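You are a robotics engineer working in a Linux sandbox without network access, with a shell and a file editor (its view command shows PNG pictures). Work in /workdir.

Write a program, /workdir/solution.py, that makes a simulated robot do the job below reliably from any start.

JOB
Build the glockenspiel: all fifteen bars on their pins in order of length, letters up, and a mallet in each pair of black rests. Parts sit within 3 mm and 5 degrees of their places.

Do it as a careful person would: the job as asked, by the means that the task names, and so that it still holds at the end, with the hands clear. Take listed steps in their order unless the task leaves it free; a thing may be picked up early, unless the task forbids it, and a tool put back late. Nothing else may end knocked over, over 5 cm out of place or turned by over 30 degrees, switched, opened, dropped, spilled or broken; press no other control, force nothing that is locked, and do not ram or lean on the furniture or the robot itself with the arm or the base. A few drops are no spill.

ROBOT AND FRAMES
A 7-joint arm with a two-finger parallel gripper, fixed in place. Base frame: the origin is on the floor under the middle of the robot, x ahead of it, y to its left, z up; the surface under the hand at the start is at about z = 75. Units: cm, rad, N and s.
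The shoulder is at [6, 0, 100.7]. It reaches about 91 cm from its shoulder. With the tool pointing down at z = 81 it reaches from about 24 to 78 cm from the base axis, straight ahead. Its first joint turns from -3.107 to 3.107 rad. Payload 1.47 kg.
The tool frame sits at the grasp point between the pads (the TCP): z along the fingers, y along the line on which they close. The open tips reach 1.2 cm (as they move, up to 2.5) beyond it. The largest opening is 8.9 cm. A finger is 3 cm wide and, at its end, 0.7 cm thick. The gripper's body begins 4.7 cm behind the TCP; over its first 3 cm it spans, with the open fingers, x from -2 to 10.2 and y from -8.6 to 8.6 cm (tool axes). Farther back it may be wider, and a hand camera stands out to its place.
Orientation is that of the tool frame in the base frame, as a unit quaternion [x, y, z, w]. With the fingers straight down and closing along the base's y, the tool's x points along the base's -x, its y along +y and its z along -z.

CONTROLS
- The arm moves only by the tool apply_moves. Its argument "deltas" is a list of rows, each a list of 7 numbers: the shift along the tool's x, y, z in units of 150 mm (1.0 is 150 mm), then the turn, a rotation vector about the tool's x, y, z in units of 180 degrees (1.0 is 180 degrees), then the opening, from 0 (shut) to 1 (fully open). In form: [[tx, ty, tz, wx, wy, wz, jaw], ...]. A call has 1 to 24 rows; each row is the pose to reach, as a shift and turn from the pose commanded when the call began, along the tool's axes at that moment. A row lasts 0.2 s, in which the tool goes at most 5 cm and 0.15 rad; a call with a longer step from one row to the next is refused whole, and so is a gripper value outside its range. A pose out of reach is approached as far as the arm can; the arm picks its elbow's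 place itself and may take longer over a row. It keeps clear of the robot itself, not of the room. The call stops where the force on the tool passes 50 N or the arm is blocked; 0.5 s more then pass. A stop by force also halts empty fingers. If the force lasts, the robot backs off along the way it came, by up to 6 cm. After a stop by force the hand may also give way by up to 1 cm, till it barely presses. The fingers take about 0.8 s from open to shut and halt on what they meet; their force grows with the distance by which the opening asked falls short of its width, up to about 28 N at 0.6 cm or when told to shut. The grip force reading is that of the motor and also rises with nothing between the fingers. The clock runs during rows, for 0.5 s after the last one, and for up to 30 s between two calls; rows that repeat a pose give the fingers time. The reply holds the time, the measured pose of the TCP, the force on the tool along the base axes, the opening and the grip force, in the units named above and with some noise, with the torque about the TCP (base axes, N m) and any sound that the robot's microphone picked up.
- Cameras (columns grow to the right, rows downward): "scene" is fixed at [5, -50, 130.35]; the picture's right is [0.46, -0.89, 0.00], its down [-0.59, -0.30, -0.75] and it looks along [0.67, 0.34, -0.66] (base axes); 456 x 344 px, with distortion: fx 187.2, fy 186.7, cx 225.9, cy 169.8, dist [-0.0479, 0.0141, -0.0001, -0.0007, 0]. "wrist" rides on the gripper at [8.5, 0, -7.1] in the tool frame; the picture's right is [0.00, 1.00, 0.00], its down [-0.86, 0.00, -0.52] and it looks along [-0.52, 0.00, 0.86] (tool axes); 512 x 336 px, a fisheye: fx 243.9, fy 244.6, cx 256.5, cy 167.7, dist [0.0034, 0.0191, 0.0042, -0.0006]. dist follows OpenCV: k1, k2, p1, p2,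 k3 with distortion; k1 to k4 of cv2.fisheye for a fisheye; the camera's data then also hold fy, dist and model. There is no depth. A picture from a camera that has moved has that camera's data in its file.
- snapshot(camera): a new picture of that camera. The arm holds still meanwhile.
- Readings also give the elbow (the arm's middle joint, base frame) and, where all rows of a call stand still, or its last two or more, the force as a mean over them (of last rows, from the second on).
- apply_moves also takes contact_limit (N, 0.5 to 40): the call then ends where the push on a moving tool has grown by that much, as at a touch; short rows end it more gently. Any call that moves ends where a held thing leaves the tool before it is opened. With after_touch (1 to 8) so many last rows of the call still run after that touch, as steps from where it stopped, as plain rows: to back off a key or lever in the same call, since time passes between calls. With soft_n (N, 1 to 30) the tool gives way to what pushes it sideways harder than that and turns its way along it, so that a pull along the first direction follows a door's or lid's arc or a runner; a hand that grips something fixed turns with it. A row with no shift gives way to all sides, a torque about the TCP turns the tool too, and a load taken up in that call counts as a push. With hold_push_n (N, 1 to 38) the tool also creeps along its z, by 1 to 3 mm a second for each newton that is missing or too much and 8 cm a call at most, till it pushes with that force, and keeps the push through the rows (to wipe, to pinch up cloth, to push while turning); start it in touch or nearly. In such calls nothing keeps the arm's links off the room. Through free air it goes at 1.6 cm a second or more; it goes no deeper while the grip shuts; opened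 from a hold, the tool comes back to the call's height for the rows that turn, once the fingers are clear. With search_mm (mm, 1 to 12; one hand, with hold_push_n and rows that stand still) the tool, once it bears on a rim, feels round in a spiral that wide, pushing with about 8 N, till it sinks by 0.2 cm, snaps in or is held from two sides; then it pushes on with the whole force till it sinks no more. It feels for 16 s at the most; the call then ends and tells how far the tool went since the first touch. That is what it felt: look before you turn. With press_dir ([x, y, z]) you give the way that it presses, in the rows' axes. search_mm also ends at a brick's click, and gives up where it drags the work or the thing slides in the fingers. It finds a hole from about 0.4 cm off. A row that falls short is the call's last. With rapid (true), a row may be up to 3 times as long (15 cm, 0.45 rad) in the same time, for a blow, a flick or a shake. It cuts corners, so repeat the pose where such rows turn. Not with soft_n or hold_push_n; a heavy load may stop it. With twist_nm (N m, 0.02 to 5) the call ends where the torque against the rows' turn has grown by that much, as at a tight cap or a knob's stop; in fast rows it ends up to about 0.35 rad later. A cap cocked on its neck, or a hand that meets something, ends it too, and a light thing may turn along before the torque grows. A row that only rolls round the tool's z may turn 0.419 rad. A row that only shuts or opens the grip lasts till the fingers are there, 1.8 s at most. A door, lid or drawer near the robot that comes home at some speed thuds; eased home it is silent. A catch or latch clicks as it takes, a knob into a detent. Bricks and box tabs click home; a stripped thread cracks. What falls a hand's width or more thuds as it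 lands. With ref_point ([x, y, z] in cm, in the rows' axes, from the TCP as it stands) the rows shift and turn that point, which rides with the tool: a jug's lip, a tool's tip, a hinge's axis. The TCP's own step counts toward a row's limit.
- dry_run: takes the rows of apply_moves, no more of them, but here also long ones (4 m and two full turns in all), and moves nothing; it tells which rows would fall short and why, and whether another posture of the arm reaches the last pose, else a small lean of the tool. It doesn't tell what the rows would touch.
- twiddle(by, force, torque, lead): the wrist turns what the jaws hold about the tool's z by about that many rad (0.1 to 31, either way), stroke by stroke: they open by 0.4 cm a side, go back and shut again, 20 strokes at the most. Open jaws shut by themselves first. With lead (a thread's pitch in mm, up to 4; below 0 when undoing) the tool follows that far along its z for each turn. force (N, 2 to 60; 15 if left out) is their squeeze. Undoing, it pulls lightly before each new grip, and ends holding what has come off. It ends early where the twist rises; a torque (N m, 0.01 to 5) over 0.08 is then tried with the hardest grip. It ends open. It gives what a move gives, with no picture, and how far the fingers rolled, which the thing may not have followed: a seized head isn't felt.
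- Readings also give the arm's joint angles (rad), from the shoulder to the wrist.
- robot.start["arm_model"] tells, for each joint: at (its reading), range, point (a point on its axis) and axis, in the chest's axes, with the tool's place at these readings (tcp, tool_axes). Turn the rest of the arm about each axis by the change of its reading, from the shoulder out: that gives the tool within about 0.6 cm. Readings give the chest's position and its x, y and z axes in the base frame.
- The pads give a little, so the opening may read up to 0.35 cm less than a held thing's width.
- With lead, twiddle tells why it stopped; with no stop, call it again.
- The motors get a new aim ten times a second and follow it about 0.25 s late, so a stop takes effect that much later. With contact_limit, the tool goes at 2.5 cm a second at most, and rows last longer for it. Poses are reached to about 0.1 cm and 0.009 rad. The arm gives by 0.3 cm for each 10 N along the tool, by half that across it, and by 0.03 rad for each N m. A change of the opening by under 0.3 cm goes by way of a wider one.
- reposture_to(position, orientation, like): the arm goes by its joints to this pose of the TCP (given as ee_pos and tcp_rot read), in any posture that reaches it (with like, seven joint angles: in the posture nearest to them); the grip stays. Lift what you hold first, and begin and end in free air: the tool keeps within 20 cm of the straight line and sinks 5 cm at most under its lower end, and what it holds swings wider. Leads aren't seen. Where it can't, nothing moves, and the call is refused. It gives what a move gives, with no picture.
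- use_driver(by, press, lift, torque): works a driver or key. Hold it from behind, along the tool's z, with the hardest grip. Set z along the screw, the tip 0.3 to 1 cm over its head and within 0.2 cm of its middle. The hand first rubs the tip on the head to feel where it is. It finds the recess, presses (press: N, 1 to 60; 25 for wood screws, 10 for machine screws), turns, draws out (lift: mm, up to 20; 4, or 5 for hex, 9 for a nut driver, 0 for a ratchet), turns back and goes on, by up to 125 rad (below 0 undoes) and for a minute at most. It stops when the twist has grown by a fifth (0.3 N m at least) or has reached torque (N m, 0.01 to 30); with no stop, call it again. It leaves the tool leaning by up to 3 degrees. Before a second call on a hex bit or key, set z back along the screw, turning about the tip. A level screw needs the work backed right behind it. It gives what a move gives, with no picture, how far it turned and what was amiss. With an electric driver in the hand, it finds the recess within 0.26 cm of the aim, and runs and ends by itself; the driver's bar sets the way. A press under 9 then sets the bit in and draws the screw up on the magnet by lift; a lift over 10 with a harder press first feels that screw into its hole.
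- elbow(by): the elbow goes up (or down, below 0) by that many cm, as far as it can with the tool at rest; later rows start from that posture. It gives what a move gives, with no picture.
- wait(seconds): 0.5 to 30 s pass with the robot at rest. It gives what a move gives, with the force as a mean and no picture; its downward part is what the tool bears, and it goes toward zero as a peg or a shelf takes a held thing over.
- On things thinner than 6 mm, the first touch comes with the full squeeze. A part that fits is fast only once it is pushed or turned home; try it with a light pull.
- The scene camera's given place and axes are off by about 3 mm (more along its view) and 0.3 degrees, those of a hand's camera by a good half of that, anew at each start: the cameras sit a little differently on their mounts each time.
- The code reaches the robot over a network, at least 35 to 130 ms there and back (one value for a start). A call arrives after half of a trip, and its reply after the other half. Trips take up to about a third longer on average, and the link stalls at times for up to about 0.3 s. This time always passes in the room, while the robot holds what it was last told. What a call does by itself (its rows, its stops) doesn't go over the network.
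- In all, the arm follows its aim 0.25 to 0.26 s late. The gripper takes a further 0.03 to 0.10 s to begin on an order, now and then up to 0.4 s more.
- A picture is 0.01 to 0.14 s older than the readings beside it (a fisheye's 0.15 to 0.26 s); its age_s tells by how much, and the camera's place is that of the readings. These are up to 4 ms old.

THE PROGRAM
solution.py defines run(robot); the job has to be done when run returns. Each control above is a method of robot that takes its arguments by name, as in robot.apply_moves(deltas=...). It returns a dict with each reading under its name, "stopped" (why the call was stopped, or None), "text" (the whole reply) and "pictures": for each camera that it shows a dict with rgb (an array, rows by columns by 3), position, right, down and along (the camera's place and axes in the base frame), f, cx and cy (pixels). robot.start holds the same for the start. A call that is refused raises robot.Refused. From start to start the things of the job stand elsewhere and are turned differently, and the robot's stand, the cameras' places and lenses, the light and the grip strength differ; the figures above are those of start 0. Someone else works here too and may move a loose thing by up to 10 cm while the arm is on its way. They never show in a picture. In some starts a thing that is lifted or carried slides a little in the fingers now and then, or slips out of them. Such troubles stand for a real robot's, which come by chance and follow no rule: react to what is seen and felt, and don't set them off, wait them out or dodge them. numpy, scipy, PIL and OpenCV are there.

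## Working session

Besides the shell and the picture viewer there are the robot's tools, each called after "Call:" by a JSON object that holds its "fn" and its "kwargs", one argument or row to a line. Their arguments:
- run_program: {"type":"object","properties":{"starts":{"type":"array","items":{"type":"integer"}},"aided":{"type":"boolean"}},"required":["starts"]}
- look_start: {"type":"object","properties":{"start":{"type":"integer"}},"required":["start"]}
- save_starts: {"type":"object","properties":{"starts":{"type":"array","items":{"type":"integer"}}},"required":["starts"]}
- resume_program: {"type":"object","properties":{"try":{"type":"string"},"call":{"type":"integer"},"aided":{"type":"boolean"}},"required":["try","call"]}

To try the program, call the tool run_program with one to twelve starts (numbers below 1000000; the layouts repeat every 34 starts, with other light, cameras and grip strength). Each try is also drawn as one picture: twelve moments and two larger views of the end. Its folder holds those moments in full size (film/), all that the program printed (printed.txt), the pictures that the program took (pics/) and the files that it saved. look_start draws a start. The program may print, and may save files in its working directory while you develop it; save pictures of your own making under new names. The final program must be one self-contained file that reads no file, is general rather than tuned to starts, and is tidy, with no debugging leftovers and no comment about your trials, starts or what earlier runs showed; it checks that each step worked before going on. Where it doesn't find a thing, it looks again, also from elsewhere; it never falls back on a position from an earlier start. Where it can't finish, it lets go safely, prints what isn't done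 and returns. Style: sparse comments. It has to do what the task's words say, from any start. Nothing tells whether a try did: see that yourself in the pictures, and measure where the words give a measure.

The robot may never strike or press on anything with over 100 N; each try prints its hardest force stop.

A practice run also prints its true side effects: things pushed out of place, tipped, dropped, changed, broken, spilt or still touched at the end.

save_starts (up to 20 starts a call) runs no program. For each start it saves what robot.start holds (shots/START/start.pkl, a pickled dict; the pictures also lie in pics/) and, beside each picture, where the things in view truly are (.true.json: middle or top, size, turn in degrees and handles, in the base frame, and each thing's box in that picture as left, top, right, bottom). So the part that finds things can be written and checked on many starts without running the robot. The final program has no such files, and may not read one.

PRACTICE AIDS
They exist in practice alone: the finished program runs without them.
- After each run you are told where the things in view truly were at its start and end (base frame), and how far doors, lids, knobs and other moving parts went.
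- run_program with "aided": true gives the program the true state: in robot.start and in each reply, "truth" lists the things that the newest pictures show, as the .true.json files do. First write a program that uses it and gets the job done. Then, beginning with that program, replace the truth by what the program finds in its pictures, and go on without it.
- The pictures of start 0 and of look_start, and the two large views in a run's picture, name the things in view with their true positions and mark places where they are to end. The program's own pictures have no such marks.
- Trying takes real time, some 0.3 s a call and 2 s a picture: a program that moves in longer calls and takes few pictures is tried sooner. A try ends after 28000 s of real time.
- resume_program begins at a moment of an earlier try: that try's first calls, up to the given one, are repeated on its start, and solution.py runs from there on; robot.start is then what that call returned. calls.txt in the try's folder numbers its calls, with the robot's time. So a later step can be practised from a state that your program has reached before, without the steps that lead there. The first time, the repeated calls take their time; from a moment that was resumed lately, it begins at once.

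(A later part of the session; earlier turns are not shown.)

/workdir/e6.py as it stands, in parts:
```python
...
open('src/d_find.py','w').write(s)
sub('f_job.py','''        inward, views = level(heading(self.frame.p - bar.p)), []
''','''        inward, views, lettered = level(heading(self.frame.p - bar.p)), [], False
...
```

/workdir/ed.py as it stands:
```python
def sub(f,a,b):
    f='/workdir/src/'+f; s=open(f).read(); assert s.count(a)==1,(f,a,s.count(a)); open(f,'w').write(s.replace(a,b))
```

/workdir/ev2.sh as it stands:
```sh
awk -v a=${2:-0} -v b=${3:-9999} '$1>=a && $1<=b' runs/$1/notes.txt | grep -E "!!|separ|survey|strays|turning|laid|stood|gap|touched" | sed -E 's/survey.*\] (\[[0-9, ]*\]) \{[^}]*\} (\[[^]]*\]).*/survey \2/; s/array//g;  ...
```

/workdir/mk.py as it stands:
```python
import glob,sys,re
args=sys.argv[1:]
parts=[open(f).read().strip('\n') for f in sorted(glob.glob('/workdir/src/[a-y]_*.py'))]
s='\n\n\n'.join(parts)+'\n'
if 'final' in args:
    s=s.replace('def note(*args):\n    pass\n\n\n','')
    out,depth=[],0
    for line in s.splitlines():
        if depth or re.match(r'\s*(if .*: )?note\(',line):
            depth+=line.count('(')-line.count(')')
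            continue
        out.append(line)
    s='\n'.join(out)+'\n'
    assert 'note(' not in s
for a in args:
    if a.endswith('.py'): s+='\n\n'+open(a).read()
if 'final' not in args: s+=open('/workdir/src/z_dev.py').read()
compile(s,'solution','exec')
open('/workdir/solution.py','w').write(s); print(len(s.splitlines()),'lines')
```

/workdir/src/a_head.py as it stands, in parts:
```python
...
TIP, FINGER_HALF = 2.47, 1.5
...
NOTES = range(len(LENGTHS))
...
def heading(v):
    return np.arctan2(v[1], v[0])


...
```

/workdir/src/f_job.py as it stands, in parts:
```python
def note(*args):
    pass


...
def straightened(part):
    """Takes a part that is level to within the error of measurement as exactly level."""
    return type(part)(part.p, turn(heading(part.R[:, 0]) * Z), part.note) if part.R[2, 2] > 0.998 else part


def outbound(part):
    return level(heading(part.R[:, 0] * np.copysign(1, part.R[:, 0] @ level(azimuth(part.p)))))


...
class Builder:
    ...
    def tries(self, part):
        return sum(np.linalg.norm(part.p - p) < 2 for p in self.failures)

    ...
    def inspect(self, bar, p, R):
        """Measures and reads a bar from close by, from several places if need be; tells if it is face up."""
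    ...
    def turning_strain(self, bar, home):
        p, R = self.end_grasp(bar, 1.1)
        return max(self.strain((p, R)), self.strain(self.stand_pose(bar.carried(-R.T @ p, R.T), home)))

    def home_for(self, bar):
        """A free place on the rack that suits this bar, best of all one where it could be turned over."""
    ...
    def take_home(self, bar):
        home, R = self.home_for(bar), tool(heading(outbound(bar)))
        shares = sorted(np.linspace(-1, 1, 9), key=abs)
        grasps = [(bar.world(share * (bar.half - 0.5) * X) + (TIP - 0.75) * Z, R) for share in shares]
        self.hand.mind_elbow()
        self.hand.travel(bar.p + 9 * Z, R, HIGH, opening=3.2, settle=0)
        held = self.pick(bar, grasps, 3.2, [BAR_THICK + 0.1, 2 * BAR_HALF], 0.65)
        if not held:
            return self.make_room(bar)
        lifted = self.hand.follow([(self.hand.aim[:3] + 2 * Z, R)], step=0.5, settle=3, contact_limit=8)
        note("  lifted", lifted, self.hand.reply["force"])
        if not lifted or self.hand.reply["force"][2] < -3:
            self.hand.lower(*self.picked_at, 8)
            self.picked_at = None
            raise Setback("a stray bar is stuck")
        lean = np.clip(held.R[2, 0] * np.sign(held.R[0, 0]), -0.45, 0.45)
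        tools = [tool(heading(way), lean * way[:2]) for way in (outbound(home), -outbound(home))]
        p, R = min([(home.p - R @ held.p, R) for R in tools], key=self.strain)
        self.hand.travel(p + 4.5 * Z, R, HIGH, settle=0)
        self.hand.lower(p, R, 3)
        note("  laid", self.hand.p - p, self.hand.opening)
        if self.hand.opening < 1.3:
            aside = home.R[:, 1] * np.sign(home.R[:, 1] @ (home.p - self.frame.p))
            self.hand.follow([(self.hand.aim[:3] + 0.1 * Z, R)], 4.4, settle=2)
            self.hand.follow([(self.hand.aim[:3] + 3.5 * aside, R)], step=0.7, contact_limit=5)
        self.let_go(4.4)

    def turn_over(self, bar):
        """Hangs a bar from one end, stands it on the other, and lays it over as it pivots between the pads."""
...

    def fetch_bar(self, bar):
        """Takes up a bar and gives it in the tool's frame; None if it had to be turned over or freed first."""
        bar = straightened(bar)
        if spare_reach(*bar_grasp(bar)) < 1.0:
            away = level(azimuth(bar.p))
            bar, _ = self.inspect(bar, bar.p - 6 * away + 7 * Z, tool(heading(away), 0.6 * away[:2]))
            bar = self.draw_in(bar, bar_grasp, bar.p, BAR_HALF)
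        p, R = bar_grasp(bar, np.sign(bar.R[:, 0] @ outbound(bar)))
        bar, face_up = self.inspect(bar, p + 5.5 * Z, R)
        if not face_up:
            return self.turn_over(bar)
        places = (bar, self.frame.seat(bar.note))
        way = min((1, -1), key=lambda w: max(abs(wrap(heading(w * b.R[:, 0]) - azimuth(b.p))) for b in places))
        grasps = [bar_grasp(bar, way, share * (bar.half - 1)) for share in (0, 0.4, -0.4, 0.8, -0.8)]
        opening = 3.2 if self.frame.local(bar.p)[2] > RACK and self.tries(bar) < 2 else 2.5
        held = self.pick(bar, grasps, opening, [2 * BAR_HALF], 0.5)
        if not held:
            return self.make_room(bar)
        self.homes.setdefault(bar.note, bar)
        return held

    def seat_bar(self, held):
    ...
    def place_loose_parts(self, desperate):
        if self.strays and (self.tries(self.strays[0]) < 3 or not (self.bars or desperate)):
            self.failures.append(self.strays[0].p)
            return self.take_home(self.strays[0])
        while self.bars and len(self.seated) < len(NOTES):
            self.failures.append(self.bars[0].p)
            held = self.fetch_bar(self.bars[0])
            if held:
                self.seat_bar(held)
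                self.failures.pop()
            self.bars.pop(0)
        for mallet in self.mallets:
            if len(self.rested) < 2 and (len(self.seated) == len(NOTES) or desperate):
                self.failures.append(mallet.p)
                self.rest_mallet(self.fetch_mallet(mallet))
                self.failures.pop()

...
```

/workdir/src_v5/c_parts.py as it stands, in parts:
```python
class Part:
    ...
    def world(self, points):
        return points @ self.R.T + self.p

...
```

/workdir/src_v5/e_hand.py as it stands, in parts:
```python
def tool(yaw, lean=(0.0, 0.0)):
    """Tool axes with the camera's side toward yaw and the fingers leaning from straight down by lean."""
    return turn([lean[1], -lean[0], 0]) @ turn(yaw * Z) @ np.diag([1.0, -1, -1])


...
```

```bash
cd /workdir && cat src/d_find.py
```

```text
def ground(centre, half, z, cell):
    steps = np.arange(-half, half + cell / 2, cell)
    x, y = np.meshgrid(centre[0] + steps, centre[1] + steps)
    return np.dstack([x, y, np.full_like(x, z)])


def blend(views, image, points):
    total, weights = 0, 1e-9
    for view in views:
        pixels = view.project(points)
        weight = view.sample(view.clear, pixels) * (30 / np.linalg.norm(points - view.eye, axis=-1)) ** 3
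        total, weights = total + weight * view.sample(image(view), pixels), weights + weight
    return (total / weights).astype(np.float32)


def at_height(eye, point, z):
    """Where the line of sight to the point passes through the heights z."""
    return eye + (point - eye) * ((np.asarray(z) - eye[2]) / (point[2] - eye[2]))[..., None]


def axes_along(direction):
    x = unit(direction)
    y = unit(np.cross(Z, x))
    return np.stack([x, y, np.cross(x, y)], axis=-1)


def find_frame(views, centre, half, yaws):
    base, cell = DESK_Z + TRAY, 0.5
    layers = [(lambda v: v.wood, BOARD), (lambda v: np.maximum(v.felt, v.black) - v.wood, FELT),
              (lambda v: v.mat - v.wood, 0.5), (lambda v: v.black, FELT)]
    maps = [blend(views, image, ground(centre, half + 23, base + z, cell)) for image, z in layers]
    best = (-1, None)
    for yaw in yaws:
        x, y, _ = np.moveaxis(ground(0 * X, 23, 0, cell) @ turn(yaw * Z), 2, 0)
        edge = np.maximum(np.abs(x + 0.5) - 9.5, np.abs(y) - 19.5)
        rail = np.abs(np.abs(x) - pin_offset(7 - y / PIN_PITCH))
        rest = np.min([np.hypot(x - p[0], y - p[1]) for p in Frame.RESTS], axis=0)
        zones = [(edge < -0.3) & (rail > 1.8), (edge < -0.5) & (rail < 0.6), (edge > 0.4) & (edge < 1.4), rest < 0.7]
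        score = sum(share * cv2.matchTemplate(m, np.float32(zone / zone.sum()), cv2.TM_CCORR)
                    for m, zone, share in zip(maps, zones, (0.3, 0.3, 0.25, 0.15)))
        if score.max() > best[0]:
            place = ground(centre, half, base, cell).reshape(-1, 3)[score.argmax()]
            best = (score.max(), Frame(place, turn(yaw * Z)))
    return best


def metal_strips(view, known):
    grid = ground(view.eye, 1.3 * (view.eye[2] - DESK_Z), DESK_Z + 2.5, 0.15)
    fresh = view.metal * view.clear
    for bar in known:
        cv2.fillConvexPoly(fresh, view.hull(bar.hull(0.15)), 0)
    contours, _ = cv2.findContours(np.uint8(view.at(fresh, grid) > 0.5), cv2.RETR_EXTERNAL, cv2.CHAIN_APPROX_NONE)
    steps = np.arange(-190, 191)[:, None] * 0.1
    for contour in contours:
        corners = cv2.approxPolyDP(contour, 2.0, True)[:, 0]
        corners = grid[corners[:, 1], corners[:, 0]]
        for a, b in zip(corners, np.roll(corners, -1, axis=0)):
            if np.linalg.norm(b - a) < 2.5:
                continue
            along = unit(b - a)
            inward = np.cross(along, Z)
            line = (a + b) / 2 + inward + steps * along
            metal = view.at(view.metal, np.array([line - 0.6 * inward, line + 0.6 * inward])).max(axis=0) > 0.5
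            metal[[0, -1]] = False
            ends = line[[190 - np.argmin(metal[190::-1]), 190 + np.argmin(metal[190:])]]
            if 7 < np.linalg.norm(ends[1] - ends[0]) < 21 and view.at(view.clear, ends).min() > 0.9:
                yield ends


def raise_bar(ends, eye, views):
    """Of the bars that look like this strip from eye, the one that suits all the views best."""
    heights = DESK_Z + np.arange(0.5, 8.5, 0.4)
    pairs = lattice(heights, heights)
    a, b = at_height(eye, ends[0], pairs[:, 0]), at_height(eye, ends[1], pairs[:, 1])
    length, axes = np.linalg.norm(b - a, axis=1), axes_along(b - a)
    rim = [(s, side, 0, side) for s in np.linspace(-0.9, 0.9, 8) for side in (-1, 1)]
    rim = np.array(rim + [(side, s, side, 0) for s in (-0.6, -0.2, 0.2, 0.6) for side in (-1, 1)])
    x, y = axes[:, None, :, 0], axes[:, None, :, 1]
    points = (a + b)[:, None] / 2 + rim[:, :1] * (b - a)[:, None] / 2 + rim[:, 1:2] * y
    outward = rim[:, 2:3] * x + rim[:, 3:] * y
    score = -0.01 * np.abs(pairs - DESK_Z - 2.5).sum(axis=1) - (length < 7.3) - (length > 16.8)
    for view, gap in itertools.product(views, (0.2, 0.45)):
        if np.linalg.norm(ends.mean(axis=0) - view.eye) < 1.7 * (view.eye[2] - DESK_Z):
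            inside, outside = (view.at(view.metal, points + side * gap * outward) for side in (-1, 1))
            score = score + (view.at(view.clear, points) * (inside - outside - 0.3)).mean(axis=1) / 2
    k = score.argmax()
    return Bar((a[k] + b[k]) / 2, axes[k], np.interp(-length[k], -LENGTHS, NOTES))


def near(part, views, limit=1.5):
    return [v for v in views if v.at(v.clear, part.hull()).mean() > 0.3
            and np.linalg.norm(part.p - v.eye) < limit * (v.eye[2] - part.p[2])]


def is_bar(bar, views):
    sides, *ends, holes = support(bar, views)
    return sides > 0.45 and holes > 0.65 and np.nansum(ends) > 0.7 and -0.7 < bar.note < 14.7


def find_bars(views, known=()):
    found = []
    for view in views:
        for ends in metal_strips(view, known):
            if any(np.abs(bar.local(at_height(view.eye, ends.mean(axis=0), bar.p[2])))[:2].max() < 1.2
                   for bar in found):
                continue
            bar = raise_bar(ends, view.eye, views)
            seen = near(bar, views)
            if seen:
                bar = fit(bar, seen, [1, 1, 0.7, 0.05, 0.1, 0.1, 1.5])
                if is_bar(bar, seen) and all(np.hypot(*(bar.p - other.p)[:2]) > 1.6 for other in [*found, *known]):
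                    found.append(bar)
    return found


def edge_strength(view, fresh, points, inward):
    """How much the points look like an edge of metal that no known bar accounts for."""
    inside, outside = view.project(points + 0.2 * inward), view.project(points - 0.2 * inward)
    step = ramp(view.sample(view.shine, inside) - view.sample(view.shine, outside), 3, 16)
    return step * ramp(view.sample(view.metal, inside), 0, 0.4) * view.at(fresh, points)


def straight_edges(view, fresh):
    """The ends of such edges in one picture, with the metal on their left."""
    grid = ground(view.eye, view.eye[2] - DESK_Z, DESK_Z + 3, 0.15)
    lines = cv2.createLineSegmentDetector().detect(np.uint8(np.clip(1.3 * view.at(view.shine, grid), 0, 255)))[0]
    for line in [] if lines is None else lines.reshape(-1, 2, 2):
        a, b = grid[0, 0] + 0.15 * np.c_[line, [0, 0]]
        for a, b in ((a, b), (b, a)) if np.linalg.norm(b - a) > 3 else ():
            if edge_strength(view, fresh, np.linspace(a, b, 12), unit(np.cross(Z, b - a))).mean() > 0.45:
                yield a, b


def raise_stray(a, b, eye, masked):
    """Finds the heights of an edge's ends, then the face's other edge and its length; gives a score and the bar."""
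    def strength(points, inward):
        seen = sum(view.at(view.clear, points) for view, _ in masked)
        return sum(edge_strength(view, fresh, points, inward) for view, fresh in masked) / np.maximum(seen, 2.5)

    heights = DESK_Z + np.arange(0.5, 9, 0.25)
    pairs = lattice(heights, heights)
    lines = np.linspace(at_height(eye, a, pairs[:, 0]), at_height(eye, b, pairs[:, 1]), 12, axis=1)
    axes = axes_along(lines[:, -1] - lines[:, 0])
    k = (strength(lines, axes[:, None, :, 1]).mean(axis=1) - 0.1 * np.abs(axes[:, 2, 0])).argmax()
    (x, y, z), middle = axes[k].T, lines[k].mean(axis=0)
    faces = np.array([width * (np.cos(roll) * y + np.sin(roll) * z)
                      for width, roll in lattice((BAR_THICK + 0.1, 2 * BAR_HALF + 0.1), np.linspace(-1.1, 1.1, 23))])
    face = faces[strength(lines[k] + faces[:, None], -y).mean(axis=1).argmax()]
    edge = middle + np.arange(-15, 15, 0.2)[:, None] * x
    sides = np.array([strength(edge, y), strength(edge + face, -y)])
    gain = np.r_[0, np.cumsum(sides.mean(axis=0) - 0.25)]
    first, last = gain[:76].argmin(), 76 + gain[76:].argmax()
    length = 0.2 * (last - first)
    bar = Bar(edge[first:last].mean(axis=0) + face / 2, axes[k], np.interp(-length, -LENGTHS, NOTES))
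    means = sides[:, first:last].mean(axis=1)
    metal = blend([view for view, _ in masked], lambda v: v.metal, edge[first:last] + face / 2).mean()
    return means.mean() * min(length / 8, 1) * (4.5 < length < 18 and means.min() > 0.2 and metal > 0.65), bar


def find_strays(views, known):
    """Bars that lie on edge, aslant or across others. Each is given by the face that is uppermost."""
    masked, found = [], []
    for view in views:
        fresh = view.clear.copy()
        cv2.polylines(fresh, [np.int32(16 * view.project(bar.rim())) for bar in known], True, 0, 3, shift=4)
        masked.append((view, fresh))
    for view, fresh in masked:
        for a, b in straight_edges(view, fresh):
            close = sorted(masked, key=lambda entry: np.linalg.norm(entry[0].eye - (a + b) / 2))[:4]
            found.append(raise_stray(a, b, view.eye, close))
    strays = []
    for score, bar in sorted(found, key=lambda entry: -entry[0]):
        if score > 0.4 and all((np.abs(other.local(bar.p)) > (other.half, 2, 3)).any() for other in strays):
            strays.append(bar)
    return strays


def glyph(letter):
    image = np.zeros((141, 141), np.uint8)
    cv2.polylines(image, [np.int32(70 + np.reshape(STROKES[letter], (-1, 2)) * [5, -5])], False, 255)
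    image = cv2.dilate(image, cv2.getStructuringElement(cv2.MORPH_ELLIPSE, (15, 11)))
    return -np.float32(cv2.GaussianBlur(image, (0, 0), 8)[::5, ::5])


def read_bar(bar, view):
    """Names the bar by size and letter, with its x toward the letter's top (None if in doubt); and the likeness."""
    steps = np.arange(-16, 17) * -0.05
    patch = view.at(view.light, bar.world(lattice(steps, steps, (0,)))).reshape(33, 33)
    patches = patch, patch[::-1, ::-1].copy()
    likeness = np.array([[cv2.matchTemplate(patch, glyph(LETTERS[n % 7]), cv2.TM_CCOEFF_NORMED).max()
                          for patch in patches] for n in NOTES])
    merit = likeness.max(axis=1) - 0.08 * (np.array(NOTES) - bar.note) ** 2
    runner_up, best = np.argsort(merit)[-2:]
    note("  read", best, likeness[best], merit[best] - merit[runner_up])
    sure = likeness[best].max() > 0.75 and merit[best] - merit[runner_up] > 0.06
    named = Bar(bar.p, bar.R @ turn(likeness[best].argmax() * np.pi * Z), int(best))
    return named if sure else None, likeness[best].max()


def red_balls(view):
    grid = ground(view.eye, 1.3 * (view.eye[2] - DESK_Z), DESK_Z + 2, 0.15)
    _, _, stats, centres = cv2.connectedComponentsWithStats(np.uint8(view.at(view.red * view.clear, grid) > 0.4))
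    for (_, _, width, height, area), centre in zip(stats, centres):
        if 50 < area < 330 and area > 0.5 * max(width, height) ** 2:
            yield grid[0, 0] + 0.15 * np.r_[centre, 0]


def raise_mallet(ball, eye, views):
    """Finds the head's height, and from there the direction of a pale ridge as long as a shaft."""
    heads = at_height(eye, ball, DESK_Z + np.arange(0.7, 8.5, 0.15))
    ring = np.array([level(a) for a in np.arange(8) * np.pi / 4])
    inside, outside = (blend(views, lambda v: v.red, heads[:, None] + r * ring) for r in (0.7, 1.3))
    head = heads[((inside - outside).mean(axis=1) - 0.01 * heads[:, 2]).argmax()]
    rises = (head[2] - DESK_Z - np.arange(0.4, 7, 0.6)) / SHAFT_LENGTH
    axes = axes_along(np.array([level(a) + rise * Z for a, rise in lattice(np.radians(np.arange(360)), rises)]))
    shafts = head - np.linspace(2, SHAFT_LENGTH - 0.7, 20)[:, None] * axes[:, None, :, 0]
    middle, left, right = (blend(views, lambda v: v.straw, shafts + s * axes[:, None, :, 1]) for s in (0, -0.7, 0.7))
    ridge = np.clip(middle - np.maximum(left, right), -3, 15)
    return Mallet(head, axes[ridge.mean(axis=1).argmax()])


def is_mallet(mallet, views):
    head, shaft = support(mallet, views)
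    return head > 0.55 and shaft > 0.25


def find_mallets(views):
    found = []
    for view in views:
        for ball in red_balls(view):
            if any(np.linalg.norm(at_height(view.eye, ball, m.p[2]) - m.p) < 1.2 for m in found):
                continue
            seen = [v for v in views if np.linalg.norm(ball - v.eye) < 1.7 * (v.eye[2] - ball[2])]
            mallet = raise_mallet(ball, view.eye, seen or [view])
            seen = near(mallet, views)
            if seen:
                mallet = fit(mallet, seen, [1, 1, 0.5, 0, 0.04, 0.05, 0], spans=(5, 3.5, 2.5, 2))
                if is_mallet(mallet, seen) and all(np.linalg.norm(mallet.p - m.p) > 1.2 for m in found):
                    found.append(mallet)
    return found


def clutter(view, mallet, back, aside):
    """How uneven the ground is where the fingers would come down on both sides of the shaft."""
    prints = [lattice(np.linspace(-1.8, 1.8, 19) - back, aside + side * np.linspace(1.0, 2.3, 8), (0,))
              for side in (-1, 1)]
    return view.at(view.mat, mallet.world(np.array(prints))).std(axis=1).sum()
```

```bash
cd /workdir && ./ev2.sh 039_start0 0 9999 | tr ';' '\n' | grep -vE "^ *[0-9]+ (gap|t-?[0-9])" | tail -60; cat runs/039_start0/printed.txt | tail -15
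```

```text
 555 survey [11.9]
 563 laid [ 0.0 -0.0 0.4] 1.9
 582 strays []
 582 survey [11.9 8.9]
 599 a bar is not where it was
 615 strays []
 615 survey [8.9]
 617 a bar is not where it was
 633 strays [(([11.2, 24.8, 2.0]), 10.1, ([ 0.0, -0. , 1. ])), (([11.2, 24.9, 1.8]), 10.4, ([0.
 633 survey []
 642 laid [ 0.0 -0.0 0.8] 1.9
 661 strays []
 661 survey [8.7]
 663 a bar is not where it was
 679 strays []
 679 survey [8.5]
 682 a bar is not where it was
 700 strays [(([ 12.2, -35.2, 2.0]), 10.4, ([0.0, 0. , 1. ])), (([ 12.2, -35.2, 1.9]), 10.2, ([
 700 survey []
 707 laid [-0. 0.0 0.4] 1.9
 726 strays []
 726 survey [8.6]
 729 a bar is not where it was
 745 strays []
 745 survey [8.7]
 747 a bar is not where it was
 765 strays [(([ 12.1, -35.1, 2.1]), 10.4, ([0.0, 0. , 1. ])), (([ 12.1, -35.1, 2.0]), 10.2, ([
 765 survey []
 813 strays [(([ 12.2 , -35.1, 2.1]), 10.4, ([-0.0, 0. , 1. ])), (([ 12.1, -35.1, 2.0]), 10.2, 
 813 survey []
 820 laid [0.0 0. 0.7] 2.0
 839 strays []
 839 survey [8.5]
 842 a bar is not where it was
 858 strays []
 858 survey [8.7]
 860 a bar is not where it was
 878 strays [(([ 12.9, -35.2, 2.1]), 8.8, ([0., 0., 1.])), (([ 12.1, -35.2 , 2.0]), 10.3, ([ 0.
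 878 survey []
 886 laid [-0.0 -0. 0.5] 2.0
 905 strays []
 905 survey [8.6]
 908 a bar is not where it was
 926 strays []
 926 survey [8.7]
 929 a bar is not where it was
 945 strays []
 945 survey [8.7]
 947 a bar is not where it was
 963 strays []
 963 survey [8.7]
 966 a bar is not where it was
 982 strays []
 982 survey [8.7]
 985 a bar is not where it was
1003 strays []
1003 survey [8.6]
1006 a bar is not where it was
1008 Not in place: the 9.8 cm bar F, the 8.0 cm bar C

Setback: a bar is not where it was
Setback: a bar is not where it was
Setback: a bar is not where it was
Setback: a bar is not where it was
Setback: a bar is not where it was
Setback: a bar is not where it was
Setback: a bar is not where it was
Setback: a bar is not where it was
Setback: a bar is not where it was
Setback: a bar is not where it was
Setback: a bar is not where it was
Setback: a bar is not where it was
Setback: a bar is not where it was
Setback: a bar is not where it was
Not in place: the 9.8 cm bar F, the 8.0 cm bar C
```

```bash
cd /workdir && cp -r src src_v6a && cat > t31.py <<'EOF'
from ed import sub
F='f_job.py'
sub(F,'''        home, R = self.home_for(bar), tool(heading(outbound(bar)))
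        shares = sorted(np.linspace(-1, 1, 9), key=abs)
        grasps = [(bar.world(share * (bar.half - 0.5) * X) + (TIP - 0.75) * Z, R) for share in shares]
''','''        home, R = self.home_for(bar), tool(heading(outbound(bar)))
        shares = sorted(np.linspace(-1, 1, 9), key=abs)
        depth = 0.75 if self.tries(bar) % 3 else 0.3  # a shallow grip takes only the top one of a stack
        grasps = [(bar.world(share * (bar.half - 0.5) * X) + (TIP - depth) * Z, R) for share in shares]
''')
sub(F,'''    def fetch_bar(self, bar):
        """Takes up a bar and gives it in the tool's frame; None if it had to be turned over or freed first."""
        bar = straightened(bar)
''','''    def examine(self, bar):
        """Brings a bar into reach and looks at it closely; gives the bar, and whether it is face up."""
        bar = straightened(bar)
''')
sub(F,'''        bar, face_up = self.inspect(bar, p + 5.5 * Z, R)
        if not face_up:
            return self.turn_over(bar)
        places =''','''        return self.inspect(bar, p + 5.5 * Z, R)

    def fetch_bar(self, bar):
        """Takes up a bar and gives it in the tool's frame; None if room had to be made for the fingers first."""
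        places =''')
sub(F,'''        while self.bars and len(self.seated) < len(NOTES):
            self.failures.append(self.bars[0].p)
            held = self.fetch_bar(self.bars[0])
            if held:
                self.seat_bar(held)
                self.failures.pop()
            self.bars.pop(0)
''','''        face_down = []
        for found in list(self.bars):
            if len(self.seated) == len(NOTES):
                break
            self.failures.append(found.p)
            bar, face_up = self.examine(found)
            self.bars.remove(found)
            if face_up:
                held = self.fetch_bar(bar)
                if not held:
                    return
                self.seat_bar(held)
            else:
                face_down.append(bar)
            self.failures.pop()
        if face_down:
            self.bars = face_down
            self.failures.append(face_down[0].p)
            return self.turn_over(face_down[0])
''')
EOF
python t31.py && grep -n "def __eq__\|class Bar\|class Part" -A12 src/c_parts.py | head -80
```

```text
2:class Part:
3-    """A rigid part. Subclasses give its outline in groups, each brighter inside in one image."""
4-
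5-    def __init__(self, p, R, note=0.0):
6-        self.p, self.R, self.note = np.array(p, float), R, note
7-
8-    def world(self, points):
9-        return points @ self.R.T + self.p
10-
11-    def local(self, points):
12-        return (points - self.p) @ self.R
13-
14-    def moved(self, step):
--
31:class Bar(Part):
32-    """Origin in the middle of the top face, x along the bar."""
33-
34-    @property
35-    def half(self):
36-        return bar_length(self.note) / 2
37-
38-    def hull(self, margin=0.0):
39-        reach = self.half + margin
40-        return self.world(lattice(np.linspace(-reach, reach, 9),
41-                                  (-BAR_HALF - margin, BAR_HALF + margin), (0, -BAR_THICK)))
42-
43-    def rim(self):
```

```bash
cd /workdir && python - <<'EOF'
from ed import sub
sub('f_job.py','''        if face_down:
            self.bars = face_down''','''        if face_down and not (desperate and self.mallets):
            self.bars = face_down''')
EOF
cat > x4.py <<'EOF'
_fetch = Builder.fetch_bar
_flipped = set()


def _fetch_and_flip(self, bar):
    n = bar.note
    if n not in _flipped and n in (14, 11, 10, 12, 0, 6, 13) and self.turning_strain(bar, bar) < 1.0 and len(_flipped) < 5:
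        self.homes.setdefault(bar.note, bar)
        note("!! FLIP", n)
        _flipped.add(n)
        self.failures.pop()
        home = self.home_for
        self.home_for = lambda b: bar
        try:
            self.turn_over(bar)
        finally:
            self.home_for = home
        return None
    return _fetch(self, bar)


Builder.fetch_bar = _fetch_and_flip
EOF
python mk.py x4.py; cat x9.py
```

```text
1453 lines
_place = Builder.place_loose_parts


def place_loose_parts(self, desperate):
    if getattr(self, "done", False):
        return _place(self, desperate)
    self.done = True
    rng = np.random.default_rng(int(abs(self.hand.mount[0]) * 1e6))
    used = set()
    order = rng.permutation(len(self.bars))
    for i in order:
        a = self.bars[i]
        for j in order:
            b = self.bars[j]
            x, y, z = a.local(b.p)
            if {i, j} & used or abs(x) > 3 or not 4 < abs(y) < 6:
                continue
            d = level(heading(a.R[:, 1] * np.sign(y)))
            R = tool(heading(outbound(a)))
            p = a.p - 2.55 * d + (TIP - 0.4) * Z
            q = p + (abs(y) - 1.5 + rng.uniform(-0.6, 0.4)) * d
            if min(spare_reach(p, R), spare_reach(q, R)) < 0.5:
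                continue
            used |= {i, j}
            self.hand.mind_elbow()
            ok = self.descend(p, R, 4, opening=0.1) and self.hand.follow([(q, R)], step=0.5, contact_limit=8)
            note("!! PAIR", a.note, b.note, ok)
            self.hand.rise_to(self.cruise)


Builder.place_loose_parts = place_loose_parts
```

Call:
{"fn": "run_program", "kwargs": {
  "starts": [0,4,3]
}}

```text
start 0: the program ran to its end; ended at 1922 s after 1179 calls; force stops 0; side effects: none; picture: runs/040_start0/film.png
truly, at the start (base frame, cm): glockenspiel frame middle [45.8, 18.0, 78.5], turned -90.0 degrees; chime bar middle [44.1, -7.0, 77.2], turned -93.0 degrees; chime bar middle [44.1, 53.2, 77.2], turned -88.0 degrees; chime bar middle [44.1, -22.3, 77.2], turned -90.0 degrees; chime bar middle [44.1, 43.0, 77.2], turned -92.0 degrees; chime bar middle [44.1, -12.1, 77.2], turned -87.0 degrees; chime bar middle [44.1, 58.3, 77.2], turned -89.0 degrees; chime bar middle [44.1, -17.2, 77.2], turned -91.0 degrees; chime bar middle [44.1, 48.1, 77.2], turned -93.0 degrees; chime bar middle [58.6, -17.2, 77.2], turned -88.0 degrees; chime bar middle [58.6, 58.3, 77.2], turned -90.0 degrees; chime bar middle [58.6, -12.1, 77.2], turned -92.0 degrees; chime bar middle [58.6, 43.0, 77.2], turned -87.0 degrees; chime bar middle [58.6, -22.3, 77.2], turned -89.0 degrees; chime bar middle [58.6, 53.2, 77.2], turned -91.0 degrees; chime bar middle [58.6, -7.0, 77.2], turned -93.0 degrees
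truly, at the end (base frame, cm): glockenspiel frame middle [45.8, 18.0, 78.5], turned -90.0 degrees; chime bar middle [46.4, 35.1, 79.8], turned -90.0 degrees; chime bar middle [46.4, 32.7, 79.8], turned -91.0 degrees; chime bar middle [46.4, 30.2, 79.8], turned -90.0 degrees; chime bar middle [46.3, 27.8, 79.8], turned -90.0 degrees; chime bar middle [46.3, 25.4, 79.8], turned -90.0 degrees; chime bar middle [46.4, 22.9, 79.8], turned -90.0 degrees; chime bar middle [46.4, 20.4, 79.8], turned -90.0 degrees; chime bar middle [46.4, 18.0, 79.8], turned -90.0 degrees; chime bar middle [46.4, 15.5, 79.8], turned -90.0 degrees; chime bar middle [59.4, 51.7, 77.2], turned -94.0 degrees; chime bar middle [46.4, 10.6, 79.8], turned -90.0 degrees; chime bar middle [46.4, 8.2, 79.8], turned -90.0 degrees; chime bar middle [46.4, 5.8, 79.8], turned -90.0 degrees; chime bar middle [59.5, 49.1, 77.2], turned 86.0 degrees; chime bar middle [46.4, 0.8, 79.8], turned -91.0 degrees
Setback: stopped in row 7: the held thing left the tool; the commanded pose is now the measured one
Setback: stopped in row 7: the held thing left the tool; the commanded pose is now the measured one
Setback: a bar cannot be gripped
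Setback: a bar cannot be gripped
Setback: a bar cannot be gripped
Setback: the grip missed
Setback: a bar cannot be gripped
Setback: a bar cannot be gripped
Setback: a bar cannot be gripped
Setback: the grip missed
Setback: the grip missed
Setback: the grip missed
Not in place: the 10.1 cm bar E, the 8.2 cm bar B, a mallet, a mallet

start 4: the program ran to its end; ended at 1196 s after 727 calls; force stops 0; side effects: none; picture: runs/040_start4/film.png
truly, at the start (base frame, cm): glockenspiel frame middle [35.8, 18.0, 78.5], turned -90.0 degrees; chime bar middle [34.1, -7.0, 77.2], turned -93.0 degrees; chime bar middle [34.1, 53.2, 77.2], turned -88.0 degrees; chime bar middle [34.1, -22.3, 77.2], turned -90.0 degrees; chime bar middle [34.1, 43.0, 77.2], turned -92.0 degrees; chime bar middle [34.1, -12.1, 77.2], turned -87.0 degrees; chime bar middle [34.1, 58.3, 77.2], turned -89.0 degrees; chime bar middle [34.1, -17.2, 77.2], turned -91.0 degrees; chime bar middle [34.1, 48.1, 77.2], turned -93.0 degrees; chime bar middle [48.6, -17.2, 77.2], turned -88.0 degrees; chime bar middle [48.6, 58.3, 77.2], turned -90.0 degrees; chime bar middle [48.6, -12.1, 77.2], turned -92.0 degrees; chime bar middle [48.6, 43.0, 77.2], turned -87.0 degrees; chime bar middle [48.6, -22.3, 77.2], turned -89.0 degrees; chime bar middle [48.6, 53.2, 77.2], turned -91.0 degrees; chime bar middle [48.6, -7.0, 77.2], turned -93.0 degrees
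truly, at the end (base frame, cm): glockenspiel frame middle [35.8, 18.0, 78.5], turned -90.0 degrees; chime bar middle [36.3, 35.2, 79.8], turned -90.0 degrees; chime bar middle [36.3, 32.7, 79.8], turned -90.0 degrees; chime bar middle [36.4, 30.2, 79.8], turned -90.0 degrees; chime bar middle [36.3, 27.8, 79.8], turned -90.0 degrees; chime bar middle [36.3, 25.3, 79.8], turned -90.0 degrees; chime bar middle [36.4, 22.9, 79.8], turned -90.0 degrees; chime bar middle [36.3, 20.5, 79.8], turned -90.0 degrees; chime bar middle [36.3, 18.1, 79.8], turned -90.0 degrees; chime bar middle [36.3, 15.5, 79.8], turned -90.0 degrees; chime bar middle [36.4, 13.1, 79.8], turned -90.0 degrees; chime bar middle [36.4, 10.7, 79.8], turned -90.0 degrees; chime bar middle [36.4, 8.2, 79.8], turned -90.0 degrees; chime bar middle [36.4, 5.8, 79.8], turned -90.0 degrees; chime bar middle [36.3, 3.3, 79.8], turned -90.0 degrees; chime bar middle [36.4, 0.9, 79.8], turned -90.0 degrees
The glockenspiel is built.

start 3: the program ran to its end; ended at 2165 s after 1346 calls; force stops 0; side effects: none; picture: runs/040_start3/film.png
truly, at the start (base frame, cm): glockenspiel frame middle [35.8, 33.0, 78.5], turned -90.0 degrees; chime bar middle [34.1, 8.0, 77.2], turned -93.0 degrees; chime bar middle [34.1, 68.2, 77.2], turned -88.0 degrees; chime bar middle [34.1, -7.3, 77.2], turned -90.0 degrees; chime bar middle [34.1, 58.0, 77.2], turned -92.0 degrees; chime bar middle [34.1, 2.9, 77.2], turned -87.0 degrees; chime bar middle [34.1, 73.3, 77.2], turned -89.0 degrees; chime bar middle [34.1, -2.2, 77.2], turned -91.0 degrees; chime bar middle [34.1, 63.1, 77.2], turned -93.0 degrees; chime bar middle [48.6, -2.2, 77.2], turned -88.0 degrees; chime bar middle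 [48.6, 73.3, 77.2], turned -90.0 degrees; chime bar middle [48.6, 2.9, 77.2], turned -92.0 degrees; chime bar middle [48.6, 58.0, 77.2], turned -87.0 degrees; chime bar middle [48.6, -7.3, 77.2], turned -89.0 degrees; chime bar middle [48.6, 68.2, 77.2], turned -91.0 degrees; chime bar middle [48.6, 8.0, 77.2], turned -93.0 degrees
truly, at the end (base frame, cm): glockenspiel frame middle [35.8, 33.0, 78.5], turned -90.0 degrees; chime bar middle [36.3, 50.1, 79.8], turned -90.0 degrees; chime bar middle [36.4, 47.7, 79.8], turned -90.0 degrees; chime bar middle [36.3, 45.2, 79.8], turned -90.0 degrees; chime bar middle [36.4, 42.8, 79.8], turned -90.0 degrees; chime bar middle [36.4, 40.3, 79.8], turned -90.0 degrees; chime bar middle [36.3, 37.9, 79.8], turned -90.0 degrees; chime bar middle [36.4, 35.5, 79.8], turned -90.0 degrees; chime bar middle [36.4, 33.0, 79.8], turned -90.0 degrees; chime bar middle [36.3, 30.5, 79.8], turned -90.0 degrees; chime bar middle [48.2, 62.1, 77.2], turned -92.0 degrees; chime bar middle [36.4, 25.6, 79.8], turned -90.0 degrees; chime bar middle [36.4, 23.3, 79.8], turned -90.0 degrees; chime bar middle [36.4, 20.7, 79.8], turned -89.0 degrees; chime bar middle [49.7, 57.8, 77.2], turned 89.0 degrees; chime bar middle [36.4, 15.8, 79.8], turned -90.0 degrees
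Setback: stopped in row 9: the held thing left the tool; the commanded pose is now the measured one
Setback: there is no room on the racks
Setback: stopped in row 7: the held thing left the tool; the commanded pose is now the measured one
Setback: a bar cannot be gripped
Setback: a bar cannot be gripped
Setback: a bar cannot be gripped
Setback: the grip missed
Setback: a bar cannot be gripped
Setback: a bar cannot be gripped
Setback: a bar cannot be gripped
Setback: the grip missed
Setback: the grip missed
Setback: the grip missed
Setback: the grip missed
Setback: a bar cannot be gripped
Setback: a bar cannot be gripped
Setback: a bar cannot be gripped
Not in place: the 10.1 cm bar E, the 8.2 cm bar B
```

```bash
cd /workdir && ./ev2.sh 040_start0 0 9999 110 | tr ';' '\n' | grep -vE "^ *[0-9]+ (gap)" | tr '\n' ';' | cut -c1-7000
```

```text
 30 survey [ 0.0 3.0 13.9 11.0 4.0 7.0 9.9 1.1 6.1 13.0 7.9 5.1 2.0 9.1 11.9]; 65 FLIP 11.0; 65 turning [12.2 25.0 1.6] [12.2 25.0 1.6] 0; 68 t0.3; 73 stood [-0.0 -0.0 -0.0] STOP; 74 laid over [0.0 0.0 0.4] 1.9; 94 survey [11.0 4.0 7.0 9.9 6.1 1.0 7.9 13.1 5.0 2.1 9.2 11.9]; 124 FLIP 10.0; 124 turning [ 12.2 -30.1 1.6] [ 12.2 -30.1 1.6] 0.8; 127 t0.2; 132 stood [-0.0 0.0 0.0] STOP; 133 laid over [0.4 0.0 1.3 ] 2.0; 153 survey [11.0 9.9 6.0 1.1 8. 13.0 2.0 5.1 12.0 9.1]; 167 FLIP 6.0; 167 turning [ -2.2 -35.2 1.6] [ -2.2 -35.2 1.6] 0; 169 t0.3; 172 STOP; 189 survey [11.0 9.9 6.1 1.0 8.0 12.9 2.0 5.0 11.9 8.9]; 239 FLIP 13.0; 239 turning [12.2 35.2 1.6] [12.2 35.2 1.6] 0; 242 t0.5; 247 stood [-0.0 0.0 0.0] STOP; 248 laid over [-0.1 0.1 0.4] 1.9; 268 survey [11.0 10. 13.0 2.0 4.9 12.0 8.9]; 320 FLIP 12.0; 320 turning [ 12.2 -40.3 1.6] [ 12.2 -40.3 1.6] 0; 323 t0.4; 326 STOP; 344 survey [11.0 9.9 13.1 9.1 12.0]; 372 t0.6; 374 t0.7; 376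 t0.7; 378 t0.6; 378 a bar cannot be gripped; 396 survey [11.0 9.9 13.0 9.0 11.9]; 420 t0.7; 422 t0.7; 424 t0.7; 426 t0.7; 426 a bar cannot be gripped; 444 survey [11.0 10.0 13.0 9.1 12.0]; 466 t0.7; 468 t0.7; 470 t0.7; 472 t0.7; 472 a bar cannot be gripped; 490 strays [(([12.2, 35.1, 1.7]), 10.2, ([0., 0., 1.])), (([12.2, 34.4 , 1.7]), 10.0, ([-0.0, -0. , 1. ]))]; 490 survey [11. 10. 12.9 11.9]; 494 the grip missed; 510 survey [11.0 10.0 13.0 12.0 9.2 ]; 543 t0.8; 545 t0.8; 547 t0.8; 549 t0.8; 549 a bar cannot be gripped; 567 survey [11.0 9.8 12.9 9.0]; 589 t0.8; 591 t0.8; 593 t0.8; 595 t0.7; 595 a bar cannot be gripped; 613 strays [(([12.2, 34.4, 1.9]), 10.2, ([0., 0., 1.])), (([12.3, 34.5, 1.6]), 10.1, ([-0.0, -0.0, 1. ]))]; 613 survey [11.0 9.7 12.9]; 633 turning [13.0 24.9 1.6] [12.2 24.9 1.6] 0; 636 t0.7; 638 t0.9; 644 stood [ 0.0 -0.0 0.0] STOP; 645 laid over [ 0.5 -0.0 0.9] 2.0; 665 strays [(([12.2, 34.4, 2.4]), 10.2, ([0., 0., 1.])), (([12.3, 34.4, 1.8]), 10.0, ([-0. , -0.0, 1. ]))]; 665 survey [11.0 10.0 12.9]; 688 turning [ 12.6 -30.1 1.7] [12.2 25. 1.6] 0.8; 695 laid [0.0 0.0 0.0] 1.9; 711 strays [(([12.2, 34.4, 1.9]), 10.4, ([0., 0., 1.])), (([12.2, 34.3, 1.8]), 10.0, ([-0.0, -0.0, 1. ]))]; 711 survey [10.0 13.1]; 723 turning [12.3 24.9 1.6] [12.2 24.9 1.6] 0; 726 t0.2; 731 stood [0.0 0.0 0.0] STOP; 732 laid over [0.3 0.0 1.1] 2.0; 752 strays [(([12.8 , 25.0, 1.6]), 9.8, ([0., 0., 1.])), (([12.8, 25.0, 1.7]), 9.7, ([0., 0., 1.])), (([12.2,; 752 survey [12.8]; 761 laid [-0.0 -0.0 -0.0] 2.0; 777 strays [(([12.2, 35.0, 1.7]), 10.2, ([0., 0., 1.])), (([12.3, 34.4, 1.8]), 10.0, ([-0. , -0.0, 1. ]))]; 777 survey [13.0 10.1 ]; 795 turning [13.1 32.3 1.7] [ 12.2 -40.2 1.6] 0; 798 t1.4; 800 t1.3; 802 t1.3; 802 separating [-1. 0.0 -0. ] -0.2 3.6 1.4; 826 survey [13.0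 9.0]; 842 t0.8; 844 t0.8; 846 t0.8; 848 t0.7; 848 a bar cannot be gripped; 866 strays [(([11.9, 34.0, 1.7 ]), 10.0, ([-0.0, -0.0, 1. ])), (([12.0, 34.7, 1.7]), 10.2, ([0., 0., 1.]))]; 866 survey [13.0]; 874 turning [13.1 31.8 1.7] [ 12.2 -40.3 1.6] 0; 877 t1.2; 879 t1.5; 881 t1.6; 881 separating [-1. 0.0 -0. ] -0.5 3.6 2.0; 885 the grip missed; 903 strays [(([13.1, 31.9 , 1.6]), 8.4, ([ 0., -0., 1.])), (([13.1, 31.8, 1.7]), 8.2, ([-0. , 0.0, 1. ])), ((; 903 survey []; 906 t0.5; 908 the grip missed; 926 strays [(([13.0, 33.3, 2.0]), 10.4, ([0., 0., 1.])), (([13.0, 33.4, 1.8]), 10.0, ([-0.0, -0.1, 0.9]))]; 926 survey [13.]; 932 turning [13.1 31.4 1.6] [ 12.2 -40.3 1.6] 0; 935 t1.7; 937 t1.6; 939 t1.7; 939 separating [-1. 0. -0.] 0.5 4.3 2.3; 947 the grip missed; 965 strays [(([13.0, 33.7, 1.7]), 10.4, ([0., 0., 1.])), (([13.1 , 33.6, 1.7 ]), 10.0, ([-0.0, -0.0, 1. ]))]; 965 survey [12.9]; 971 turning [13.2 31.4 1.6] [ 12.2 -40.3 1.6] 0; 974 t1.4; 976 t1.4; 978 t1.4; 978 separating [-1. 0. -0.] 0.4 4.3 2.1;1002 strays [(([13.1, 31.4, 1.5 ]), 8.4, ([0., 0., 1.])), (([13.2, 31.5 , 1.6]), 8.2, ([-0.0, 0.0, 1. ]))];1002 survey [8.9];1014 t0.7;1016 t0.7;1018 t0.7;1020 t0.7;1020 separating [-1. 0.0 -0. ] 0.5 4.1 2.2;1047 strays [(([13.2, 31.1, 1.6]), 8.4, ([-0.0, -0. , 1. ])), (([13.2, 31.1, 1.7]), 8.2, ([ 0. , -0.0, 1. ]))];1047 survey [9.0];1058 t0.8;1060 t0.8;1062 t0.8;1064 t0.8;1064 separating [-1. 0.0 -0. ] 0.4 4.2 2.2;1087 strays [(([13.1, 31. , 1.4]), 8.4, ([ 0., -0., 1.])), (([13.1, 31.0, 1.6]), 8.2, ([0.0, 0.0, 1. ]))];1087 survey [9.0];1091 t0.8;1093 t0.8;1095 t0.8;1097 t0.7;1097 separating [-1. 0.0 -0. ] 0.5 4.4 2.1;1124 strays [(([13.1, 31.0, 1.7 ]), 8.2, ([0.0, 0.0, 1. ])), (([13.1, 30.8, 0.9 ]), 8.4, ([ 0., -0., 1.]))];1124 survey [9.1];1128 t0.8;1130 t0.8;1132 t0.8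;1134 t0.8;1134 separating [-1. 0.0 -0. ] 0.3 4.2 2.1;1157 strays [(([12.8, 31.0, 1.4]), 8.0, ([ 0., -0., 1.])), (([13.2 , 31.0, 1.6]), 8.2, ([0.0, 0.0, 1. ]))];1157 survey [9.0];1163 t0.8;1165 t0.8;1167 t0.8;1169 t0.8;1169 separating [-1. 0.0 -0. ] 0.6 4.4 2.1;1179 Not in place: the 10.1 cm bar E, the 8.2 cm bar B, a mallet, a mallet;;
```

```bash
cd /workdir && awk '$1>=236 && $1<=380' runs/040_start0/notes.txt | grep -vE "seat|read|frame|correction|lowered|in hand" | cut -c1-200; cat show.py
```

```text
 239   inspect [58.63 53.15 77.49] [ 0.01  0.01 -0.04] 13.00 [1. 1. 1. 1.]
 239 bar 13.00 0 [58.63 53.15 77.48] -0.02 [1. 1. 1. 1.] 367.80
 239 !! FLIP 13.00
 239   turning [12.22 35.26  1.63] [12.22 35.26  1.63] 0
 242   touched [-0.03  0.    0.59] [-0.9, 0.1, 0.8]
 244   gripped 1.99 [-0.03 -0.03  0.63]
 247   stood [-0.05  0.09  0.05] stopped in row 8: the force on the tool changed by as much as was asked; the commanded pose now lies on the row's line, as far along as the tool got [1.227, 1.002, -0.
 248   laid over [-0.11  0.1   0.48] 1.99
 254   unwound [ 0.05 -0.    0.02] [0.827, -0.195, 0.007, 2.075, -0.002, 1.264, 0.0]
 268   rested [ 0.53 -0.5   0.2 ] [0.12 0.49]
 268   rested [0.3  0.49 0.18] [0.17 0.48]
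 268   rested [0.09 0.52 0.06] [0.15 0.38]
 268   rested [ 0.12 -0.54  0.07] [0.14 0.29]
 268 survey [46.35 17.98 75.85] [0.94 0.98] [0, 1, 3, 4, 6, 7, 8, 14] {} [11.01 10.   13.02  2.03  4.97 12.05  8.98] [(array([59.36, 28.05, 77.52]), array([13.01, 10.08,  1.67])), (array([63.04,  7.96
 270   inspect [59.47 42.91 77.57] [ 0.04 -0.05  0.03] 11.09 [1. 1. 1. 1.]
 272   inspect [59.45 42.91 77.54] [ 0.02 -0.05 -0.  ] 11.06 [1. 1. 1. 1.]
 274   inspect [59.46 42.91 77.55] [ 0.03 -0.05 -0.  ] 11.08 [1. 1. 1. 1.]
 276   inspect [ 58.94 -12.22  77.49] [-0.03 -0.03 -0.03] 9.95 [1. 1. 1. 1.]
 278   inspect [ 59.07 -12.22  77.69] [ 0.1  -0.04  0.16] 10.22 [1. 1. 1. 1.]
 280   inspect [ 59.05 -12.23  77.66] [ 0.09 -0.04  0.13] 10.20 [1. 1. 1. 1.]
 282   inspect [59.61 53.21 77.5 ] [ 0.01 -0.08 -0.01] 13.05 [1. 1. 1. 1.]
 284   inspect [59.59 53.2  77.61] [-0.01 -0.09  0.1 ] 13.22 [1. 1. 1. 1.]
 286   inspect [59.59 53.21 77.56] [-0.01 -0.08  0.05] 13.13 [1. 1. 1. 1.]
 289   drawn True 2.00 [59.57 52.62 79.95  1.54  0.01  0.5 ] [59.52 52.63 79.95] None
 292   inspect [59.53 51.17 77.46] [-0.   -0.04 -0.1 ] 13.09 [1. 1. 1. 1.]
 294   inspect [59.6  51.18 77.63] [ 0.06 -0.03  0.07] 13.25 [1. 1. 1. 1.]
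 296   inspect [59.57 51.21 77.54] [ 0.03 -0.01 -0.02] 13.18 [1. 1. 1. 1.]
 298   inspect [ 44.16 -22.31  77.61] [0.06 0.01 0.08] 2.02 [1. 1. 1. 1.]
 298 bar 2.00 0 [ 44.16 -22.31  77.63] -0.00 [1. 1. 1. 1.] 465.00
 301   gripped 1.99 [-0.02 -0.    0.02]
 309   inspect [44.17 58.26 77.62] [ 0.08 -0.08  0.12] 5.02 [1. 1. 1. 1.]
 309 bar 5.00 0 [44.17 58.26 77.61] 0.02 [1. 1. 1. 1.] 483.60
 312   gripped 2.02 [-0.02  0.01  0.03]
 320   inspect [ 58.59 -22.33  77.52] [-0.01 -0.03  0.04] 11.98 [1. 1. 1. 1.]
 320 bar 12.00 0 [ 58.6  -22.33  77.53] 0.02 [1. 1. 1. 1.] 502.00
 320 !! FLIP 12.00
 320   turning [ 12.21 -40.3    1.68] [ 12.21 -40.3    1.68] 0
 323   touched [-0.02 -0.05  0.45] [-0.1, 0.6, 0.1]
 325   gripped 2.01 [ 0.08 -0.    0.55]
 326 !! Setback: stopped in row 7: the held thing left the tool; the commanded pose is now the measured one
 330   unwound [ 0.08 -0.04 -0.02] [-0.367, -0.195, -0.031, 2.077, -0.003, 1.258, 0.003]
 344   rested [ 0.55 -0.51  0.17] [0.11 0.49]
 344   rested [0.05 0.51 0.17] [0.2  0.46]
 344   rested [0.16 0.55 0.06] [0.17 0.38]
 344   rested [ 0.09 -0.56  0.06] [0.12 0.28]
 344 survey [46.37 17.98 75.85] [0.95 0.99] [0, 1, 2, 3, 4, 5, 6, 7, 8, 14] {} [11.03  9.95 13.1   9.19 12.05] [(array([59.37, 28.07, 77.54]), array([13.  , 10.08,  1.68])), (array([63.07,  7.96, 77.4
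 346   inspect [59.49 42.94 77.61] [ 0.09 -0.04  0.02] 11.13 [1. 1. 1. 1.]
 348   inspect [59.45 42.93 77.53] [ 0.05 -0.04 -0.06] 11.13 [1. 1. 1. 1.]
 350   inspect [59.44 42.94 77.52] [ 0.04 -0.04 -0.07] 11.06 [1. 1. 1. 1.]
 352   inspect [ 58.99 -12.22  77.52] [ 0.02  0.02 -0.01] 10.06 [1. 1. 1. 1.]
 354   inspect [ 59.09 -12.23  77.66] [-0.08  0.02  0.13] 10.24 [1. 1. 1. 1.]
 356   inspect [ 59.05 -12.23  77.6 ] [-0.03  0.03  0.08] 10.14 [1. 1. 1. 1.]
 358   inspect [59.57 51.21 77.56] [ 0.07 -0.04 -0.04] 13.05 [1. 1. 1. 1.]
 360   inspect [59.59 51.21 77.63] [ 0.09 -0.04  0.02] 13.16 [1. 1. 1. 1.]
 362   inspect [59.6  51.2  77.65] [ 0.1  -0.05  0.04] 13.24 [1. 1. 1. 1.]
 364   inspect [58.63 58.23 77.56] [ 0.01 -0.05 -0.03] 9.10 [ 1. nan  1.  1.]
 364 bar 9.00 0 [58.64 58.23 77.51] -0.00 [ 1. nan  1.  1.] 561.30
 367   drawn True 6.00 [58.64 53.64 79.9   1.57  0.    0.5 ] [58.62 53.63 79.94] None
 370   inspect [58.57 52.27 77.4 ] [-0.06  0.04 -0.11] 8.81 [0.86 1.   1.   1.  ]
 370 bar 9.00 0 [58.63 52.27 77.51] 0.00 [0.83 1.   1.   1.  ] 575.60
 372   touched [-0.01  0.03  0.68] [0.6, -1.4, 0.9]
 374   touched [-0.02  0.02  0.74] [-0.7, -0.9, 0.8]
 376   touched [-0.03 -0.01  0.74] [-0.1, -0.4, 0.0]
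 378   touched [-0.01  0.01  0.67] [-1.2, -0.4, 0.7]
 378 !! Setback: a bar cannot be gripped
import sys
from dev import *
ims=[]
for a in sys.argv[1:]:
    run,idx=a.split(':'); L=load(run)
    for i in idx.split(','):
        i=int(i)
        while L[i][0]!='snapshot': i-=1
        im=bgr(L[i][2]['pictures']['wrist']['rgb']); cv2.putText(im,f'{run[4:]}:{i}',(5,330),0,.5,(255,255,255),1); ims.append(im)
sheet(ims,3)
```

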